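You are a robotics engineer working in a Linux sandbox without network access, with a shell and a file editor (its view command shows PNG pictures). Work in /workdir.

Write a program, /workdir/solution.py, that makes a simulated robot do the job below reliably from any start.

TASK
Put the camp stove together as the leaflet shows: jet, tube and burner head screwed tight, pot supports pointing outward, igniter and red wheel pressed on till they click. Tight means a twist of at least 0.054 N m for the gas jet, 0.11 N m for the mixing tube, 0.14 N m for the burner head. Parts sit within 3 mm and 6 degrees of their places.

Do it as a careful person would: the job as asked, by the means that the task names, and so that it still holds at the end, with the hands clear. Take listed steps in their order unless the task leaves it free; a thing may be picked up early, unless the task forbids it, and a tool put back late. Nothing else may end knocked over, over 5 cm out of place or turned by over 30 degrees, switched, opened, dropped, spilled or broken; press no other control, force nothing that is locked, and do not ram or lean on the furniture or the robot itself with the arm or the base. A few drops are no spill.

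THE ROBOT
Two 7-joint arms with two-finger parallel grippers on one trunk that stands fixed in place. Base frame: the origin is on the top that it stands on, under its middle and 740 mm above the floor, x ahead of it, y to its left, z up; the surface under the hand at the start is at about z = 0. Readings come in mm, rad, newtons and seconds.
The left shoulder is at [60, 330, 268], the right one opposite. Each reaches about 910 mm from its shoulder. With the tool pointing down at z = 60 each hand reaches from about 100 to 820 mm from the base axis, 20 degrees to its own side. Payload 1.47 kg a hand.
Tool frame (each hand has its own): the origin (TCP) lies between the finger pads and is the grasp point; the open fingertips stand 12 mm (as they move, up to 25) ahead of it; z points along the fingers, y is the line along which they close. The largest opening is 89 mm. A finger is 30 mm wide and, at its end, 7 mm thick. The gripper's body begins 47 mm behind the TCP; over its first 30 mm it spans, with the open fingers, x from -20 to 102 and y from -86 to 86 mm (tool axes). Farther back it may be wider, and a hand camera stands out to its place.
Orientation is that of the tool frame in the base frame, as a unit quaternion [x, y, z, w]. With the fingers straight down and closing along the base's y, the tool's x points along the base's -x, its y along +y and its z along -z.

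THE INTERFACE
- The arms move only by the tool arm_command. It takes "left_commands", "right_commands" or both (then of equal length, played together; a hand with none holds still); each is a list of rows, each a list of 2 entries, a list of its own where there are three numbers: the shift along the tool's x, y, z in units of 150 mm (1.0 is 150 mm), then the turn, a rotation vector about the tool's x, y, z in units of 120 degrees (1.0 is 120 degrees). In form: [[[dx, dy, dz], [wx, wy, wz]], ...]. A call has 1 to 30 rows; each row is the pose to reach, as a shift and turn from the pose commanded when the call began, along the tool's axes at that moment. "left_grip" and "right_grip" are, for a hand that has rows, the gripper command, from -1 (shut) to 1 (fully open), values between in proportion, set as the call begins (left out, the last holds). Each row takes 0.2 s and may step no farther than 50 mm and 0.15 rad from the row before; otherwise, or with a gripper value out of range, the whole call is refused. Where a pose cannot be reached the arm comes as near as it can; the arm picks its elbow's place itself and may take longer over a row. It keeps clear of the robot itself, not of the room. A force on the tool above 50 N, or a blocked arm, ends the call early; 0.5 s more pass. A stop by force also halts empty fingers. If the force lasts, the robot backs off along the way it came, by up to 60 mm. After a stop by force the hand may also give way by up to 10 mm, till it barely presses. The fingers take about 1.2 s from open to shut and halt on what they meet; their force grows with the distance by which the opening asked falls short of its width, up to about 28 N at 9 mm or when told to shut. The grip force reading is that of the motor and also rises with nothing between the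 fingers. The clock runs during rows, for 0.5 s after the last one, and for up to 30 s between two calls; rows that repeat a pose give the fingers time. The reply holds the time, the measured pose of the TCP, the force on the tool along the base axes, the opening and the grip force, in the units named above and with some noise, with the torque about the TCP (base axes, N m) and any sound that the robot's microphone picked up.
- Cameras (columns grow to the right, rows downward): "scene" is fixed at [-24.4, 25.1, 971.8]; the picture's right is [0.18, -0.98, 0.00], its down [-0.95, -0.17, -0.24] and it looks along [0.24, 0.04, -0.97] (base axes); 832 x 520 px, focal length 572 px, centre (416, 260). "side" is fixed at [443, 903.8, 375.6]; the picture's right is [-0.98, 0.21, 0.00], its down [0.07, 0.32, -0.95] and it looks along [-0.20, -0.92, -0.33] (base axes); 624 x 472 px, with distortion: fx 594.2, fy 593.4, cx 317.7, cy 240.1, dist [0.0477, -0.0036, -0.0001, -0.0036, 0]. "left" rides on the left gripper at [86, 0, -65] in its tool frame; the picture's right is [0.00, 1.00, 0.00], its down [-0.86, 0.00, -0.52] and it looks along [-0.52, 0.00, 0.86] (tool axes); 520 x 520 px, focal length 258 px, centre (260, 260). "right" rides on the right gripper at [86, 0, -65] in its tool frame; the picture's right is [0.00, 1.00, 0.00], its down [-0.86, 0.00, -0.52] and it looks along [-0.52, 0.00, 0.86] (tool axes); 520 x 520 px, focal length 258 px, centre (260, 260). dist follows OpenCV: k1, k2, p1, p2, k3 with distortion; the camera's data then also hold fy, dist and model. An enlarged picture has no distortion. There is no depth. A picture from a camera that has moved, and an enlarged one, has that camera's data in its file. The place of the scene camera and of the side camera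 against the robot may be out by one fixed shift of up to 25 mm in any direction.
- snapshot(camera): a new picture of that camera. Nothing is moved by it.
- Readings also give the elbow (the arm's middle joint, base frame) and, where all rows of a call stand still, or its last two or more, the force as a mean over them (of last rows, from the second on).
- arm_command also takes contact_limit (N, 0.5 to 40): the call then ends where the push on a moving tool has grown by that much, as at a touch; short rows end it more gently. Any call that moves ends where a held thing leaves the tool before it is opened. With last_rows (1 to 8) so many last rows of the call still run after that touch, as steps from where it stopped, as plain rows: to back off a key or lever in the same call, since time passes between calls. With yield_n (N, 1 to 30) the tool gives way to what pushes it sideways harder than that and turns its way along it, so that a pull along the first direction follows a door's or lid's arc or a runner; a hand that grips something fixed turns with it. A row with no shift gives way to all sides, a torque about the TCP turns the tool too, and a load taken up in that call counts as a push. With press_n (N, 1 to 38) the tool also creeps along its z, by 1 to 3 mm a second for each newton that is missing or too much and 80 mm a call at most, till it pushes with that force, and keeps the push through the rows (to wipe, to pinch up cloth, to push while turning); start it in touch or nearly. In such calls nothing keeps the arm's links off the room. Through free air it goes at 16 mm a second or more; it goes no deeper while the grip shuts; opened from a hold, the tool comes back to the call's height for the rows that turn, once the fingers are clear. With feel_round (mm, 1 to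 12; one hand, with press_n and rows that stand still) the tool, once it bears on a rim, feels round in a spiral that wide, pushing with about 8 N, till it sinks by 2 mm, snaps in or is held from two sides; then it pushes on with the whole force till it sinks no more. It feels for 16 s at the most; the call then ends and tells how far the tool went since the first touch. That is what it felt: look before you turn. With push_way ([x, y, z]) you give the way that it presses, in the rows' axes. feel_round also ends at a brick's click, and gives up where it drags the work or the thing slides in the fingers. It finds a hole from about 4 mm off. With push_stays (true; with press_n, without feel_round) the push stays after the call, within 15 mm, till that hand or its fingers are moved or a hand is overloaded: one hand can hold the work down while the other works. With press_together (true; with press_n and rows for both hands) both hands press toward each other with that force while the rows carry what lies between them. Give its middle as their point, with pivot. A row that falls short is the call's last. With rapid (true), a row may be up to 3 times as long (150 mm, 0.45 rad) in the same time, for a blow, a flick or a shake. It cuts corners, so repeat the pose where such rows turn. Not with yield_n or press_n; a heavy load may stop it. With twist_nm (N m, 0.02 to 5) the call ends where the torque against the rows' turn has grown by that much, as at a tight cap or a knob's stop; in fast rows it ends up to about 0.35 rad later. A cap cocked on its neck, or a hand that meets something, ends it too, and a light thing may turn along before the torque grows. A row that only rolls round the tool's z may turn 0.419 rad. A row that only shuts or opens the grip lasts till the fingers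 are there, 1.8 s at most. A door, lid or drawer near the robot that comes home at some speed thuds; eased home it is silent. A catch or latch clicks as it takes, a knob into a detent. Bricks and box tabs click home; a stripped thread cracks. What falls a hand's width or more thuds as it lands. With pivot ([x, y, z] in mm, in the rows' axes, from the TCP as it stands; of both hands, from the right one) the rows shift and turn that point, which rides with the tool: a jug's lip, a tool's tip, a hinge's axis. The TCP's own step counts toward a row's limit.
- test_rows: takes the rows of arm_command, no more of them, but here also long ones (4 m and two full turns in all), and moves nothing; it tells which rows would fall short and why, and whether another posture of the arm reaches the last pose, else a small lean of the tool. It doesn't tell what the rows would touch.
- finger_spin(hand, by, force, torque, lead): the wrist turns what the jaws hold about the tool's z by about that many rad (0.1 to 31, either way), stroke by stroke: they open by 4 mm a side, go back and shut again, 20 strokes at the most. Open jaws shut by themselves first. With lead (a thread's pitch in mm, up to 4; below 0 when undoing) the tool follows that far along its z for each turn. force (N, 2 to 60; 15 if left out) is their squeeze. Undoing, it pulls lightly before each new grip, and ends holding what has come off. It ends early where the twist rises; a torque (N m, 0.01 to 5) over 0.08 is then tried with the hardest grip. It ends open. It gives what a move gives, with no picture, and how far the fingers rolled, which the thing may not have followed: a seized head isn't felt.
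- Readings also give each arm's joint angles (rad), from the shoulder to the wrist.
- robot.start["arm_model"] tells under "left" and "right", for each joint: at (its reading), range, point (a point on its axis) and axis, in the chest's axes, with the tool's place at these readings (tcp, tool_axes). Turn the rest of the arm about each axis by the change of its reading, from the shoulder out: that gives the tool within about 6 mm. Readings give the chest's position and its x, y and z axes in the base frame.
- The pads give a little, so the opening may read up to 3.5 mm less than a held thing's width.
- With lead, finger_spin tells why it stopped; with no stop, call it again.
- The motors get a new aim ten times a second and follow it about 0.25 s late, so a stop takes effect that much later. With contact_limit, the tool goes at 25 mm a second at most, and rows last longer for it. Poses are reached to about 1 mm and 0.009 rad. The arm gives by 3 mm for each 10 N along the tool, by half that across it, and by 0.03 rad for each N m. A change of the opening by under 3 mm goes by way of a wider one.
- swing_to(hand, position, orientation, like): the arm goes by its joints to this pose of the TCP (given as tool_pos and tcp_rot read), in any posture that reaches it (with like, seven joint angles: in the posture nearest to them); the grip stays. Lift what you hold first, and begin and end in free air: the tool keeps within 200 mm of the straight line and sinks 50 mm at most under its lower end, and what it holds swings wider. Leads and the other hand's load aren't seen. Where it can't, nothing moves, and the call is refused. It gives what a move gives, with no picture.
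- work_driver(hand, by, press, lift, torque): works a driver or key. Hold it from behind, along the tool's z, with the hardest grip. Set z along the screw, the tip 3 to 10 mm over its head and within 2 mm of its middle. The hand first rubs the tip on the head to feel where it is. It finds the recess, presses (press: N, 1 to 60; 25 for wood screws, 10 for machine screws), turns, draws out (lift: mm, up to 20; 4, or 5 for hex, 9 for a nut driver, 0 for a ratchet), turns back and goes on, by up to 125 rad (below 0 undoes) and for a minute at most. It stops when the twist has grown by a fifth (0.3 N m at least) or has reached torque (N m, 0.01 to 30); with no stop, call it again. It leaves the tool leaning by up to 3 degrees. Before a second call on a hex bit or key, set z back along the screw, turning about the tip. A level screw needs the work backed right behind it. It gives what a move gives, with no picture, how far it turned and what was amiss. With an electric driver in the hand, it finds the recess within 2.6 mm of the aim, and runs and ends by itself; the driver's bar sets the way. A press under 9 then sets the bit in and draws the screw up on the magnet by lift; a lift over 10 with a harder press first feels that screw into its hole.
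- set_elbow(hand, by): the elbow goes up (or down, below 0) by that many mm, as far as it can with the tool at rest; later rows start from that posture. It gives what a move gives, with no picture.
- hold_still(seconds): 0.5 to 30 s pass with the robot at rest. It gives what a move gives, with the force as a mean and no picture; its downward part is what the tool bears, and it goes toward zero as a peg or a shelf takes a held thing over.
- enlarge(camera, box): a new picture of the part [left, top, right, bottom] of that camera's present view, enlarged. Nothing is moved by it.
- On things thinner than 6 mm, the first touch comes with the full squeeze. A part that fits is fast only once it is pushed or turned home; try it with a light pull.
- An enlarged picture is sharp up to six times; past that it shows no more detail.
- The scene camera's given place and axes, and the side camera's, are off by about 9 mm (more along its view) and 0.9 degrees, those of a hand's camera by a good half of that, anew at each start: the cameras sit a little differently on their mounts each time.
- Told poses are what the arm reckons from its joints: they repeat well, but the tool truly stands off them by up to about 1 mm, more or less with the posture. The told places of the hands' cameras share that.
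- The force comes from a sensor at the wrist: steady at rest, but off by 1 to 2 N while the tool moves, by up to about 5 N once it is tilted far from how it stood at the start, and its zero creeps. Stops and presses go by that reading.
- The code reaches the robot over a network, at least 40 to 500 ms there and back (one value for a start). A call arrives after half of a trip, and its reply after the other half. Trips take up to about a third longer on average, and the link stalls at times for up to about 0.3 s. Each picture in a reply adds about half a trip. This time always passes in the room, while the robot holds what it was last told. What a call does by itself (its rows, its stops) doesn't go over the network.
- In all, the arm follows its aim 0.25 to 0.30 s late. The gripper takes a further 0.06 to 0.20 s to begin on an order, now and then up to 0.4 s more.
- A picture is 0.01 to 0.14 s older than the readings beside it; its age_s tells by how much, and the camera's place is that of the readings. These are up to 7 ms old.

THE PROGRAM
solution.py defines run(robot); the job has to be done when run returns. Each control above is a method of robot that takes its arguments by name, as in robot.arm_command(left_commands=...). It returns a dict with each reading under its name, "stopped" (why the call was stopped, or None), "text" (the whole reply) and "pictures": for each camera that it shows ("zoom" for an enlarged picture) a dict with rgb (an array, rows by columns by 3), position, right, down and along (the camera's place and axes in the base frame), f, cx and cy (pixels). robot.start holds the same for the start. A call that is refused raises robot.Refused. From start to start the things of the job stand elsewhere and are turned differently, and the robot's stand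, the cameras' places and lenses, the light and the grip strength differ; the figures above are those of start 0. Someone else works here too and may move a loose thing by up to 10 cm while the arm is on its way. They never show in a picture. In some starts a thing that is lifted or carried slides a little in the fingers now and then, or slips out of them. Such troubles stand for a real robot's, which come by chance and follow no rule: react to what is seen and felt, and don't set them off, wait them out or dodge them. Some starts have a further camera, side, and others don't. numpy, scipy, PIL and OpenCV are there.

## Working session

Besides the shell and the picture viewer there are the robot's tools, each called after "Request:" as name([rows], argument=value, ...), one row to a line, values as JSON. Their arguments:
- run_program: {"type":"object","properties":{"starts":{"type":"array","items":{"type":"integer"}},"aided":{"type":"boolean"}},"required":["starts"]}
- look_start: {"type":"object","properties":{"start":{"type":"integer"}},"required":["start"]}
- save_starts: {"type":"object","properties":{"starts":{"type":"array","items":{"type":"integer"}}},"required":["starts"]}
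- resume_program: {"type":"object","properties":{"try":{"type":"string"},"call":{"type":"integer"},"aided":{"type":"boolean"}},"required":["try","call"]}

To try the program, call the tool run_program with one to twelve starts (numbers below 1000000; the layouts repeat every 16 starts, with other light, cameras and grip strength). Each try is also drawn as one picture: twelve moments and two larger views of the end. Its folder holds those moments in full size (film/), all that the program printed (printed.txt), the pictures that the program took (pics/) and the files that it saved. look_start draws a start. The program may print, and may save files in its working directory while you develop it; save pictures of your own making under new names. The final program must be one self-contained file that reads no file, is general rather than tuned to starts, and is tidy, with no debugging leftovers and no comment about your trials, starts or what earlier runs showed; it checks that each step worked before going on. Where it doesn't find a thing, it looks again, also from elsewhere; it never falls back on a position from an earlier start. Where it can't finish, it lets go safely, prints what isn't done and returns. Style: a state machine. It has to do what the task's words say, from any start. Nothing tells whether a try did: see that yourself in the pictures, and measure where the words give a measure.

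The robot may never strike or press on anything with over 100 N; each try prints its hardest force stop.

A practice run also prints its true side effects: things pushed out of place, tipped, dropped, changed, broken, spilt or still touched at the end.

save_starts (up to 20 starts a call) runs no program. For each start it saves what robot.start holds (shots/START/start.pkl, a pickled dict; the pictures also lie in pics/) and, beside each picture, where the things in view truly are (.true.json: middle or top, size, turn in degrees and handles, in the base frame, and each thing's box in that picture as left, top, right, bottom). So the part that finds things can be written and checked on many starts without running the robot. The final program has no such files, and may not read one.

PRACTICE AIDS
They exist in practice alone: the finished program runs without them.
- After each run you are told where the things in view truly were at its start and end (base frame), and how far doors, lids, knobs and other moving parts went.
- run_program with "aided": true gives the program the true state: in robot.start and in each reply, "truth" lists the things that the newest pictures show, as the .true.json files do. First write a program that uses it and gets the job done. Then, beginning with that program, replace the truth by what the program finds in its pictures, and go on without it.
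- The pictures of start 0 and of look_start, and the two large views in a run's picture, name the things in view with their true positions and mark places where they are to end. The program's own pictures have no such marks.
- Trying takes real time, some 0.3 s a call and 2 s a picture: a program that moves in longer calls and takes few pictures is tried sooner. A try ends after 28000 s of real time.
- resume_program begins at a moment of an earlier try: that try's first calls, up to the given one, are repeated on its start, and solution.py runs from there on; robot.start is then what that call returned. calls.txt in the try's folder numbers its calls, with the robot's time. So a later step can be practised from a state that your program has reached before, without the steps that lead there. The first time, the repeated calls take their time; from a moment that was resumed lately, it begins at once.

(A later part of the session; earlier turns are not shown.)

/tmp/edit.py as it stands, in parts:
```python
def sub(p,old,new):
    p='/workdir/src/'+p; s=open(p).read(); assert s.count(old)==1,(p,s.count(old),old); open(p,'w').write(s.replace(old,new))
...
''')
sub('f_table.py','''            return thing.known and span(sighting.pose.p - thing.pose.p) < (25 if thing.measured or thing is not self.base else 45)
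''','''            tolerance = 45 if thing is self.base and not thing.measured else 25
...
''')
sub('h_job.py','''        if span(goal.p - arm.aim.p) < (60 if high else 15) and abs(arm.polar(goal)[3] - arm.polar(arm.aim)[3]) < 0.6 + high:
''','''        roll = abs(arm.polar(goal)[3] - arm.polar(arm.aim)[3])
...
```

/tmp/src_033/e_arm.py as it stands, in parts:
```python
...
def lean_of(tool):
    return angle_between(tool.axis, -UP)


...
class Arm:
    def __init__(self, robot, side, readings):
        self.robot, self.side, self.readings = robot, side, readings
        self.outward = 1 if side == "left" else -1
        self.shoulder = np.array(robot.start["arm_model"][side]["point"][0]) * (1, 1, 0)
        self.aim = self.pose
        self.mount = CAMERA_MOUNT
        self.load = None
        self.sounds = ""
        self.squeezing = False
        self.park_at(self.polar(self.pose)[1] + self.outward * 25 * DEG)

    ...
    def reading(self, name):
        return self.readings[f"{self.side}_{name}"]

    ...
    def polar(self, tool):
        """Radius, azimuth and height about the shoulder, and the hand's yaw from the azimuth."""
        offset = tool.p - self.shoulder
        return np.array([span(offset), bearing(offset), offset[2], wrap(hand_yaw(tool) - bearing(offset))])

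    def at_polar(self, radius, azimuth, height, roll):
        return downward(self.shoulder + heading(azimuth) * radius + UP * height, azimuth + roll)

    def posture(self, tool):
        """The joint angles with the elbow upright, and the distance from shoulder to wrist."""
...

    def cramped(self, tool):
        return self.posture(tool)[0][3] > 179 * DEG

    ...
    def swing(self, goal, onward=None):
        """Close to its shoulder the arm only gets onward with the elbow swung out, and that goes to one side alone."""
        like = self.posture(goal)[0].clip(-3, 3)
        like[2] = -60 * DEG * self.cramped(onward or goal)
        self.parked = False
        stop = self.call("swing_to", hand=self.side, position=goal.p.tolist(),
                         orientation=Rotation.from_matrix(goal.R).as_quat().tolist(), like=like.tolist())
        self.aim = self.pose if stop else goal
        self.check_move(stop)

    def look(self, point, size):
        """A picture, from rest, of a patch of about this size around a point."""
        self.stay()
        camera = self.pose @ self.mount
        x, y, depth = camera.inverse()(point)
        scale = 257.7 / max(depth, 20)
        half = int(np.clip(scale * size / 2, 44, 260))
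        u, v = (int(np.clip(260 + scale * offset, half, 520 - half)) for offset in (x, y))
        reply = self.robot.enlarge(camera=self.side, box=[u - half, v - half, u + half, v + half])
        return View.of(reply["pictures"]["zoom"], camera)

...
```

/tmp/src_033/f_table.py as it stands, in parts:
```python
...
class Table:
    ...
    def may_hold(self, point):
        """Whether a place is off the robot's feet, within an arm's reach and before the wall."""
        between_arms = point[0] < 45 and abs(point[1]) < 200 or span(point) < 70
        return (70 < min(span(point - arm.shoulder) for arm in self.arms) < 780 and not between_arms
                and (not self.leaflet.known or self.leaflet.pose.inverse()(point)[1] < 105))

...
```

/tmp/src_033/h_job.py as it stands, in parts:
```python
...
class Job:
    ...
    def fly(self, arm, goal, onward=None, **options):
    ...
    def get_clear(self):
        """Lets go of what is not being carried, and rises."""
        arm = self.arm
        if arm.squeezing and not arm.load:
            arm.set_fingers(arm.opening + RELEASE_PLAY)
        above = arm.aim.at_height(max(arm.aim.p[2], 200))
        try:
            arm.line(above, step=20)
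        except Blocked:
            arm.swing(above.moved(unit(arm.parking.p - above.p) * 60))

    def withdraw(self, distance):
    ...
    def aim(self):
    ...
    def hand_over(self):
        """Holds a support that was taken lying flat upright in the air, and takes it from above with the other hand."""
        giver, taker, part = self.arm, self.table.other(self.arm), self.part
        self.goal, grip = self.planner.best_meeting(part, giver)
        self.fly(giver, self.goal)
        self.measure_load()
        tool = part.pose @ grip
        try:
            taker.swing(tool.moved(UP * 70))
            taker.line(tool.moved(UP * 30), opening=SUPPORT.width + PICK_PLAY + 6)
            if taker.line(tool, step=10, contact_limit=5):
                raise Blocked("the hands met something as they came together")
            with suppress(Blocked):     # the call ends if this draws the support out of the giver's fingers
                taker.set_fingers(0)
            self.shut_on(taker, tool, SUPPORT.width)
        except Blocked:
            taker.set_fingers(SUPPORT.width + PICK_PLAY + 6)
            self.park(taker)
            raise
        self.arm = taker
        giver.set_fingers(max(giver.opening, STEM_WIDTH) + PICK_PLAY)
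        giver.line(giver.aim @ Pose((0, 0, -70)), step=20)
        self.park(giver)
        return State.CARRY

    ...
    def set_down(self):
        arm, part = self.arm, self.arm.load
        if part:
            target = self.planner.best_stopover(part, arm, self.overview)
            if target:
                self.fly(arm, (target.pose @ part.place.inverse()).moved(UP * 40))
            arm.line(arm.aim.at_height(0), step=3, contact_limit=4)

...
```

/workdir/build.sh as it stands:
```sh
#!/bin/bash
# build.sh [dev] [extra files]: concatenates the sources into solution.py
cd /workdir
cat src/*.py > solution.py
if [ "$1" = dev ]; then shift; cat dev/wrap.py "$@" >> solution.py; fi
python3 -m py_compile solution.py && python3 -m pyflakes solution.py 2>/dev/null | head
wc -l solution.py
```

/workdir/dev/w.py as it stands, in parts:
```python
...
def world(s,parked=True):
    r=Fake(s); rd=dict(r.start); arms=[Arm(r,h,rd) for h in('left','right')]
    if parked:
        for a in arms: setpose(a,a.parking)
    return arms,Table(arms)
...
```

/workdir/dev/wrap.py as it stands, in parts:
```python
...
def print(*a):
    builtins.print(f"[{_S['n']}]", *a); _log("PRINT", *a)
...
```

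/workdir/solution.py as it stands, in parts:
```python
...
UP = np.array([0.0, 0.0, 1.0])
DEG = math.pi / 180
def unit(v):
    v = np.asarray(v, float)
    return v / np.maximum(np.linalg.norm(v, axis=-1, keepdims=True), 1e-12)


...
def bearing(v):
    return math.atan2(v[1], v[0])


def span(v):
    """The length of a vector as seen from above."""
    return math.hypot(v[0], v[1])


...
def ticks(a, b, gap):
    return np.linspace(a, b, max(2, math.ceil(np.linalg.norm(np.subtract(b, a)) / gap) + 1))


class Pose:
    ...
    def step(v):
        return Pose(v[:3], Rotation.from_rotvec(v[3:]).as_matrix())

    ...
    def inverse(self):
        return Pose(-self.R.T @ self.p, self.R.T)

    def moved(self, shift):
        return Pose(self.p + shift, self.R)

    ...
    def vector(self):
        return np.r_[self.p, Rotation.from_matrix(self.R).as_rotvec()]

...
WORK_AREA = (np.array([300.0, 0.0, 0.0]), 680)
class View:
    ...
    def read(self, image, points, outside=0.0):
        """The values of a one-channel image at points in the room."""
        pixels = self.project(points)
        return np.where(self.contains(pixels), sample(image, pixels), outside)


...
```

Request:
resume_program(try="033_start3009", call=323)

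```text
start 3009: the program ran to its end; ended at 571 s after 6 calls; force stops 0; side effects: stove head is still touched; picture: runs/034_start3009/film.png
truly, at the start (base frame, mm): stove base middle [214.0, 46.0, 17.0], turned 58.0 degrees; air collar middle [164.0, 346.0, 9.0], turned 165.0 degrees; wind guard middle [388.0, 345.0, 7.0], turned -116.0 degrees; pot support middle [225.0, -242.0, 56.0], turned -90.0 degrees; pot support middle [273.0, -242.0, 56.0], turned -90.0 degrees; pot support middle [321.0, -242.0, 56.0], turned -90.0 degrees; pot support middle [369.0, -243.0, 56.0], turned -90.0 degrees; gas jet middle [357.0, -153.0, 8.0], turned -10.0 degrees; mixing tube middle [404.0, 236.0, 29.0], turned 153.0 degrees; burner head middle [387.0, 137.0, 16.0], turned -47.0 degrees; igniter middle [388.0, 33.0, 31.0], turned 169.0 degrees; valve wheel middle [91.0, -179.0, 9.0], turned -173.0 degrees; leaflet middle [572.0, -41.0, 133.0], turned -79.0 degrees; slotted rest middle [297.0, -241.0, 14.0], turned -90.0 degrees; peg block middle [290.0, -138.0, 11.0], turned -90.0 degrees
truly, at the end (base frame, mm): stove base middle [214.0, 46.0, 17.0], turned 58.0 degrees; air collar middle [200.0, 54.0, 23.0], turned 88.0 degrees; wind guard middle [201.0, 54.0, 66.0], turned -118.0 degrees; pot support middle [225.0, -242.0, 56.0], turned -90.0 degrees; pot support middle [273.0, -242.0, 56.0], turned -90.0 degrees; pot support middle [321.0, -242.0, 56.0], turned -90.0 degrees; pot support middle [369.0, -243.0, 56.0], turned -90.0 degrees; gas jet middle [201.0, 55.0, 34.0], turned 103.0 degrees; mixing tube middle [201.0, 55.0, 43.0], turned -39.0 degrees; burner head middle [422.0, 279.0, 280.0], turned 165.0 degrees; igniter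 middle [388.0, 33.0, 31.0], turned 169.0 degrees; valve wheel middle [91.0, -179.0, 9.0], turned -173.0 degrees; leaflet middle [572.0, -41.0, 133.0], turned -79.0 degrees
['arm_model']
start [417. 279. 296.] polar [ 361.   -8.  296. -172.] lean 27 j [ -77.  -44.   50.  127. -129.  -65.  -44.] nominal [  10.  -44.    0.  152.   -6.   46. -167.] elbow [59.1, 146.1, 501.9] w 39.3
range [[-175.0, 175.0], [-116.0, 118.0], [-175.0, 175.0], [-3.0, 181.0], [-175.0, 175.0], [-95.0, 178.0], [-175.0, 175.0]]
swing same blocked swing_to was refused: it found no way there; nothing moved
swing same [417. 279. 296.] polar [ 361.   -8.  296. -172.] lean 27 j [ -77.  -44.   50.  127. -129.  -65.  -44.] nominal [  10.  -44.    0.  152.   -6.   46. -167.] elbow [59.1, 146.1, 501.9] w 39.3
swing upright blocked swing_to was refused: it found no way there; nothing moved
swing upright [417. 279. 296.] polar [ 361.   -8.  296. -172.] lean 27 j [ -77.  -44.   50.  127. -129.  -65.  -44.] nominal [  10.  -44.    0.  152.   -6.   46. -167.] elbow [59.1, 146.1, 501.9] w 39.3
elbow ok 
elbow [418. 280. 296.] polar [ 361.   -8.  296. -172.] lean 27 j [ -33.  -21.   32.  122. -165.  -50.   -7.] nominal [  10.  -44.    0.  152.   -6.   46. -167.] elbow [22.0, 271.9, 558.2] w 39.3
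swing upright blocked swing_to was refused: it found no way there; nothing moved
swing upright [418. 280. 296.] polar [ 361.   -8.  296. -172.] lean 27 j [ -33.  -21.   32.  122. -165.  -50.   -7.] nominal [  10.  -44.    0.  152.   -6.   46. -167.] elbow [22.0, 271.9, 558.2] w 39.3
line upright ok False
line upright [417. 279. 297.] polar [ 361.   -8.  297. -172.] lean 0 j [-111.  -16.  106.   98. -164.  -78.   -9.] nominal [   8.  -23.    0.  128.    0.   75. -172.] elbow [142.0, 258.9, 544.9] w 39.3
swing neutral blocked swing_to was refused: it found no way there; nothing moved
swing neutral [417. 279. 297.] polar [ 361.   -8.  297. -172.] lean 0 j [-111.  -16.  106.   98. -164.  -78.   -9.] nominal [   8.  -23.    0.  128.    0.   75. -172.] elbow [142.0, 258.9, 544.9] w 39.3
```

```bash
cd /workdir; export OMP_NUM_THREADS=1 OPENBLAS_NUM_THREADS=1
cat /tmp/e.py - > /tmp/edit.py <<'EOF'
sub('f_table.py','''        between_arms = point[0] < 45 and abs(point[1]) < 200 or span(point) < 70
        return (70 < min(span(point - arm.shoulder) for arm in self.arms) < 780 and not between_arms
''','''        by_post = span(point) < 70 or point[0] < -10 and abs(point[1]) < 90
        return (70 < min(span(point - arm.shoulder) for arm in self.arms) < 780 and not by_post
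''')
sub('e_arm.py','''        self.shoulder = np.array(robot.start["arm_model"][side]["point"][0]) * (1, 1, 0)
''','''        self.model = robot.start["arm_model"][side]
        self.shoulder = np.array(self.model["point"][0]) * (1, 1, 0)
''')
sub('e_arm.py','''    def cramped(self, tool):
''','''    def pose_at(self, joints):
        pose, model = Pose(268 * UP), self.model
        for turn, point, axis in zip(joints - model["at"], np.array(model["point"]), np.array(model["axis"])):
            pose = pose @ Pose.step(np.r_[point, axis * turn]) @ Pose(-point)
        return pose @ Pose(model["tcp"], np.transpose(model["tool_axes"]))

    def cramped(self, tool):
''')
sub('e_arm.py','''        like[2] = -60 * DEG * self.cramped(onward or goal)
        self.parked = False
''','''        like[2] = -60 * DEG * self.cramped(onward or goal)
        self.swing_like(goal, like)

    def swing_like(self, goal, like):
        self.parked = False
''')
sub('e_arm.py','''    def look(self, point, size):
''','''    def untwist(self):
        """Turns a wrist that has flipped over back, high over the work, by way of a posture in which it is straight."""
        joints = np.array(self.reading("joint angles"))
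        if abs(joints[4]) < 80 * DEG or joints[5] > 0:
            return
        radius, azimuth, _, _ = self.polar(self.aim)
        high = self.posture(self.at_polar(280, bearing(WORK_AREA[0] - self.shoulder), 400, 0))[0]
        way = [joints, np.r_[high[:4], joints[4:]], np.r_[high[:4], joints[4], 0, joints[6]], np.r_[high[:4], 0, 0, 0]]
        for first, last in zip(way, [*way[1:], high]):
            for like in ticks(first, last, 1.0)[1:]:
                self.swing_like(self.pose_at(like), like)
        self.swing(self.at_polar(np.clip(radius, 260, 450), azimuth, 330, 0))

    def look(self, point, size):
''')
sub('h_job.py','''            arm.swing(above.moved(unit(arm.parking.p - above.p) * 60))
''','''            arm.untwist()
            arm.swing(above.moved(unit(arm.parking.p - above.p) * 60))
        arm.untwist()
''')
sub('h_job.py','''            if target:
                self.fly(arm, (target.pose @ part.place.inverse()).moved(UP * 40))
''','''            with suppress(Blocked):
                if target:
                    self.fly(arm, (target.pose @ part.place.inverse()).moved(UP * 40))
''')
EOF
python3 /tmp/edit.py
cat > /tmp/t.py <<'EOF'
exec(open('/workdir/dev/w.py').read())
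for s in (201,206):
    arms,tb=world(s,parked=False)
    for a in arms:
        j=np.array(a.reading("joint angles")); print((a.pose_at(j).inverse()@a.pose).vector(), a.readings.get('chest position'))
        P=a.at_polar(400,0.3,200,1.0)@Pose.turn(y=0.3); print((a.pose_at(a.posture(P)[0]).inverse()@P).vector())
a=arms[0]
for j in ([-77,-44,50,127,-129,-65,-44],[-111,-16,106,98,-164,-78,-9]):
    j=np.array(j)*DEG; a.readings['left_joint angles']=j; a.aim=a.pose_at(j)
    a.swing_like=lambda g,l: print(g.p.round(),round(lean_of(g)/DEG),(l/DEG).round())
    print('from',a.aim.p.round()); a.untwist()
EOF
python3 /tmp/t.py
cat > dev/x9.py <<'EOF'


def run(robot):
    readings = dict(robot.start)
    arm = Arm(robot, "left", readings)
    call = arm.call
    def logged(control, **kw):
        try:
            return call(control, **kw)
        finally:
            print(control, arm.pose.p.round(), 'lean', round(lean_of(arm.pose) / DEG), 'j', (np.array(arm.reading("joint angles")) / DEG).round(), 'like', (np.array(kw.get('like', [0])) / DEG).round(), 'w', arm.opening)
    arm.call = logged
    arm.untwist()
    arm.swing(arm.at_polar(400, 0, 300, 2.0))
EOF
cat src/*.py dev/x9.py > solution.py
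```

```text
[-0.46  0.67 -0.41  0.   -0.   -0.  ] [0.1, -0.0, 268.0]
[-0.01 -0.08  0.27 -0.    0.    0.  ]
[-0.25 -0.    0.56  0.    0.    0.  ] [0.1, -0.0, 268.0]
[-0.03 -0.01  0.35  0.   -0.    0.  ]
[ 0.4  -0.28 -0.31  0.   -0.    0.  ] [0.0, -0.1, 268.0]
[-0.05 -0.08  0.2  -0.   -0.    0.  ]
[ 0.11  0.32  0.3   0.    0.   -0.  ] [0.0, -0.1, 268.0]
[-0.08  0.04  0.2   0.   -0.   -0.  ]
from [418. 280. 297.]
[338. 107. 376.] 39 [ -33.  -41.   33.  125. -129.  -65.  -44.]
[194.  17. 443.] 49 [  10.  -39.   17.  122. -129.  -65.  -44.]
[ 49.   7. 490.] 58 [  54.  -36.    0.  120. -129.  -65.  -44.]
[161. -69. 540.] 75 [  54.  -36.    0.  120. -129.  -32.  -44.]
[279. -72. 624.] 96 [  54.  -36.    0.  120. -129.    0.  -44.]
[263. -78. 676.] 96 [ 54. -36.   0. 120. -86.   0. -29.]
[279. -60. 727.] 96 [ 54. -36.   0. 120. -43.   0. -15.]
[320. -28. 747.] 96 [ 54. -36.   0. 120.   0.   0.   0.]
[318. -24. 538.] 48 [ 54. -36.   0. 120.   0.  48.  -0.]
[225. 103. 400.] 0 [ 54. -36.   0. 120.   0.  96.  -0.]
[418. 280. 330.] 0 [  8. -23.  -0. 122.   0.  80.  -0.]
from [416. 275. 300.]
[360. 188. 314.] 6 [ -70.  -21.   79.  104. -164.  -78.   -9.]
[281. 130. 347.] 10 [ -29.  -26.   53.  109. -164.  -78.   -9.]
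[194. 111. 381.] 16 [  13.  -31.   27.  115. -164.  -78.   -9.]
[123. 122. 399.] 24 [  54.  -36.    0.  120. -164.  -78.   -9.]
[228.  -2. 456.] 58 [  54.  -36.    0.  120. -164.  -39.   -9.]
[312. -52. 598.] 96 [  54.  -36.    0.  120. -164.    0.   -9.]
[268. -78. 646.] 96 [  54.  -36.    0.  120. -109.    0.   -6.]
[272. -67. 715.] 96 [ 54. -36.   0. 120. -55.   0.  -3.]
[320. -28. 747.] 96 [ 54. -36.   0. 120.   0.   0.   0.]
[318. -24. 538.] 48 [ 54. -36.   0. 120.   0.  48.  -0.]
[225. 103. 400.] 0 [ 54. -36.   0. 120.   0.  96.  -0.]
[416. 275. 330.] 0 [  9. -23.  -0. 123.   0.  80.  -0.]
```

```bash
cd /workdir; export OMP_NUM_THREADS=1 OPENBLAS_NUM_THREADS=1
cat /tmp/e.py - > /tmp/edit.py <<'EOF'
sub('e_arm.py','''        way = [joints, np.r_[high[:4], joints[4:]], np.r_[high[:4], joints[4], 0, joints[6]], np.r_[high[:4], 0, 0, 0]]
        for first, last in zip(way, [*way[1:], high]):
''','''        way = [joints, np.r_[high[:4], joints[4], 0, joints[6]], np.r_[high[:4], 0, 0, 0], high]
        for first, last in zip(way, way[1:]):
''')
EOF
python3 /tmp/edit.py; python3 /tmp/t.py | tail -22; cat src/*.py dev/x9.py > solution.py
```

```text
[-0.08  0.04  0.2   0.   -0.   -0.  ]
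from [418. 280. 297.]
[427. 133. 406.] 55 [ -33.  -41.   33.  125. -129.  -43.  -44.]
[364.   7. 528.] 78 [  10.  -39.   17.  122. -129.  -22.  -44.]
[279. -72. 624.] 96 [  54.  -36.    0.  120. -129.    0.  -44.]
[263. -78. 676.] 96 [ 54. -36.   0. 120. -86.   0. -29.]
[279. -60. 727.] 96 [ 54. -36.   0. 120. -43.   0. -15.]
[320. -28. 747.] 96 [ 54. -36.   0. 120.   0.   0.   0.]
[318. -24. 538.] 48 [ 54. -36.   0. 120.   0.  48.  -0.]
[225. 103. 400.] 0 [ 54. -36.   0. 120.   0.  96.  -0.]
[418. 280. 330.] 0 [  8. -23.  -0. 122.   0.  80.  -0.]
from [416. 275. 300.]
[447. 179. 307.] 23 [ -70.  -21.   79.  104. -164.  -58.   -9.]
[438.  68. 382.] 49 [ -29.  -26.   53.  109. -164.  -39.   -9.]
[376. -19. 498.] 74 [  13.  -31.   27.  115. -164.  -19.   -9.]
[312. -52. 598.] 96 [  54.  -36.    0.  120. -164.    0.   -9.]
[268. -78. 646.] 96 [  54.  -36.    0.  120. -109.    0.   -6.]
[272. -67. 715.] 96 [ 54. -36.   0. 120. -55.   0.  -3.]
[320. -28. 747.] 96 [ 54. -36.   0. 120.   0.   0.   0.]
[318. -24. 538.] 48 [ 54. -36.   0. 120.   0.  48.  -0.]
[225. 103. 400.] 0 [ 54. -36.   0. 120.   0.  96.  -0.]
[416. 275. 330.] 0 [  9. -23.  -0. 123.   0.  80.  -0.]
```

Request:
resume_program(try="033_start3009", call=323)

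```text
start 3009: the program ran to its end; ended at 587 s after 10 calls; force stops 0; side effects: stove head is still touched; picture: runs/035_start3009/film.png
truly, at the start (base frame, mm): stove base middle [214.0, 46.0, 17.0], turned 58.0 degrees; air collar middle [164.0, 346.0, 9.0], turned 165.0 degrees; wind guard middle [388.0, 345.0, 7.0], turned -116.0 degrees; pot support middle [225.0, -242.0, 56.0], turned -90.0 degrees; pot support middle [273.0, -242.0, 56.0], turned -90.0 degrees; pot support middle [321.0, -242.0, 56.0], turned -90.0 degrees; pot support middle [369.0, -243.0, 56.0], turned -90.0 degrees; gas jet middle [357.0, -153.0, 8.0], turned -10.0 degrees; mixing tube middle [404.0, 236.0, 29.0], turned 153.0 degrees; burner head middle [387.0, 137.0, 16.0], turned -47.0 degrees; igniter middle [388.0, 33.0, 31.0], turned 169.0 degrees; valve wheel middle [91.0, -179.0, 9.0], turned -173.0 degrees; leaflet middle [572.0, -41.0, 133.0], turned -79.0 degrees; slotted rest middle [297.0, -241.0, 14.0], turned -90.0 degrees; peg block middle [290.0, -138.0, 11.0], turned -90.0 degrees
truly, at the end (base frame, mm): stove base middle [214.0, 46.0, 17.0], turned 58.0 degrees; air collar middle [200.0, 54.0, 23.0], turned 88.0 degrees; wind guard middle [201.0, 54.0, 66.0], turned -118.0 degrees; pot support middle [225.0, -242.0, 56.0], turned -90.0 degrees; pot support middle [273.0, -242.0, 56.0], turned -90.0 degrees; pot support middle [321.0, -242.0, 56.0], turned -90.0 degrees; pot support middle [369.0, -243.0, 56.0], turned -90.0 degrees; mixing tube middle [201.0, 55.0, 43.0], turned -39.0 degrees; burner head middle [463.0, 322.0, 283.0], turned 100.0 degrees; igniter middle [388.0, 33.0, 31.0], turned 169.0 degrees;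 valve wheel middle [91.0, -179.0, 9.0], turned -173.0 degrees; leaflet middle [572.0, -41.0, 133.0], turned -79.0 degrees
swing_to [427. 133. 405.] lean 54 j [ -33.  -41.   33.  124. -131.  -43.  -43.] like [ -33.  -41.   33.  125. -129.  -44.  -44.] w 39.3
swing_to [364.   7. 527.] lean 78 j [   9.  -39.   17.  123. -128.  -22.  -45.] like [  10.  -39.   17.  123. -129.  -22.  -44.] w 39.3
swing_to [279. -72. 624.] lean 96 j [  54.  -36.   -0.  121. -127.    0.  -46.] like [  54.  -36.    0.  120. -129.    0.  -44.] w 39.3
swing_to [262. -78. 678.] lean 96 j [ 52. -36.   1. 120. -85.  -1. -30.] like [ 54. -36.   0. 120. -86.   0. -29.] w 39.3
swing_to [279. -60. 727.] lean 95 j [ 55. -36.  -0. 120. -44.   1. -14.] like [ 54. -36.   0. 120. -43.   0. -15.] w 39.3
swing_to [320. -28. 747.] lean 96 j [ 54. -36.   0. 120.  -1.  -0.   1.] like [ 54. -36.   0. 120.   0.   0.   0.] w 39.3
swing_to [317. -24. 537.] lean 48 j [ 53. -36.   0. 120.   0.  48.  -0.] like [ 54. -36.   0. 120.   0.  48.  -0.] w 39.3
swing_to [225. 104. 400.] lean 0 j [ 52. -36.   1. 120.   1.  96.  -1.] like [ 54. -36.   0. 120.   0.  96.  -0.] w 39.3
swing_to [417. 280. 330.] lean 0 j [  8. -23.  -0. 123.   0.  80.  -0.] like [  8. -23.  -0. 123.   0.  80.  -0.] w 39.3
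swing_to [460. 330. 300.] lean 0 j [ -1. -15.   1. 121.   0.  74. 114.] like [ -0. -15.  -0. 121.  -0.  74. 115.] w 39.3
```

```bash
cd /workdir; ./build.sh; awk 'length>120' solution.py; tail -5 solution.py; cp solution.py /tmp/solution_036.py
```

```text
2437 solution.py
        print("Not done: " + ", ".join(left) if left else "The stove is put together.")


def run(robot):
    Job(robot).run()
```

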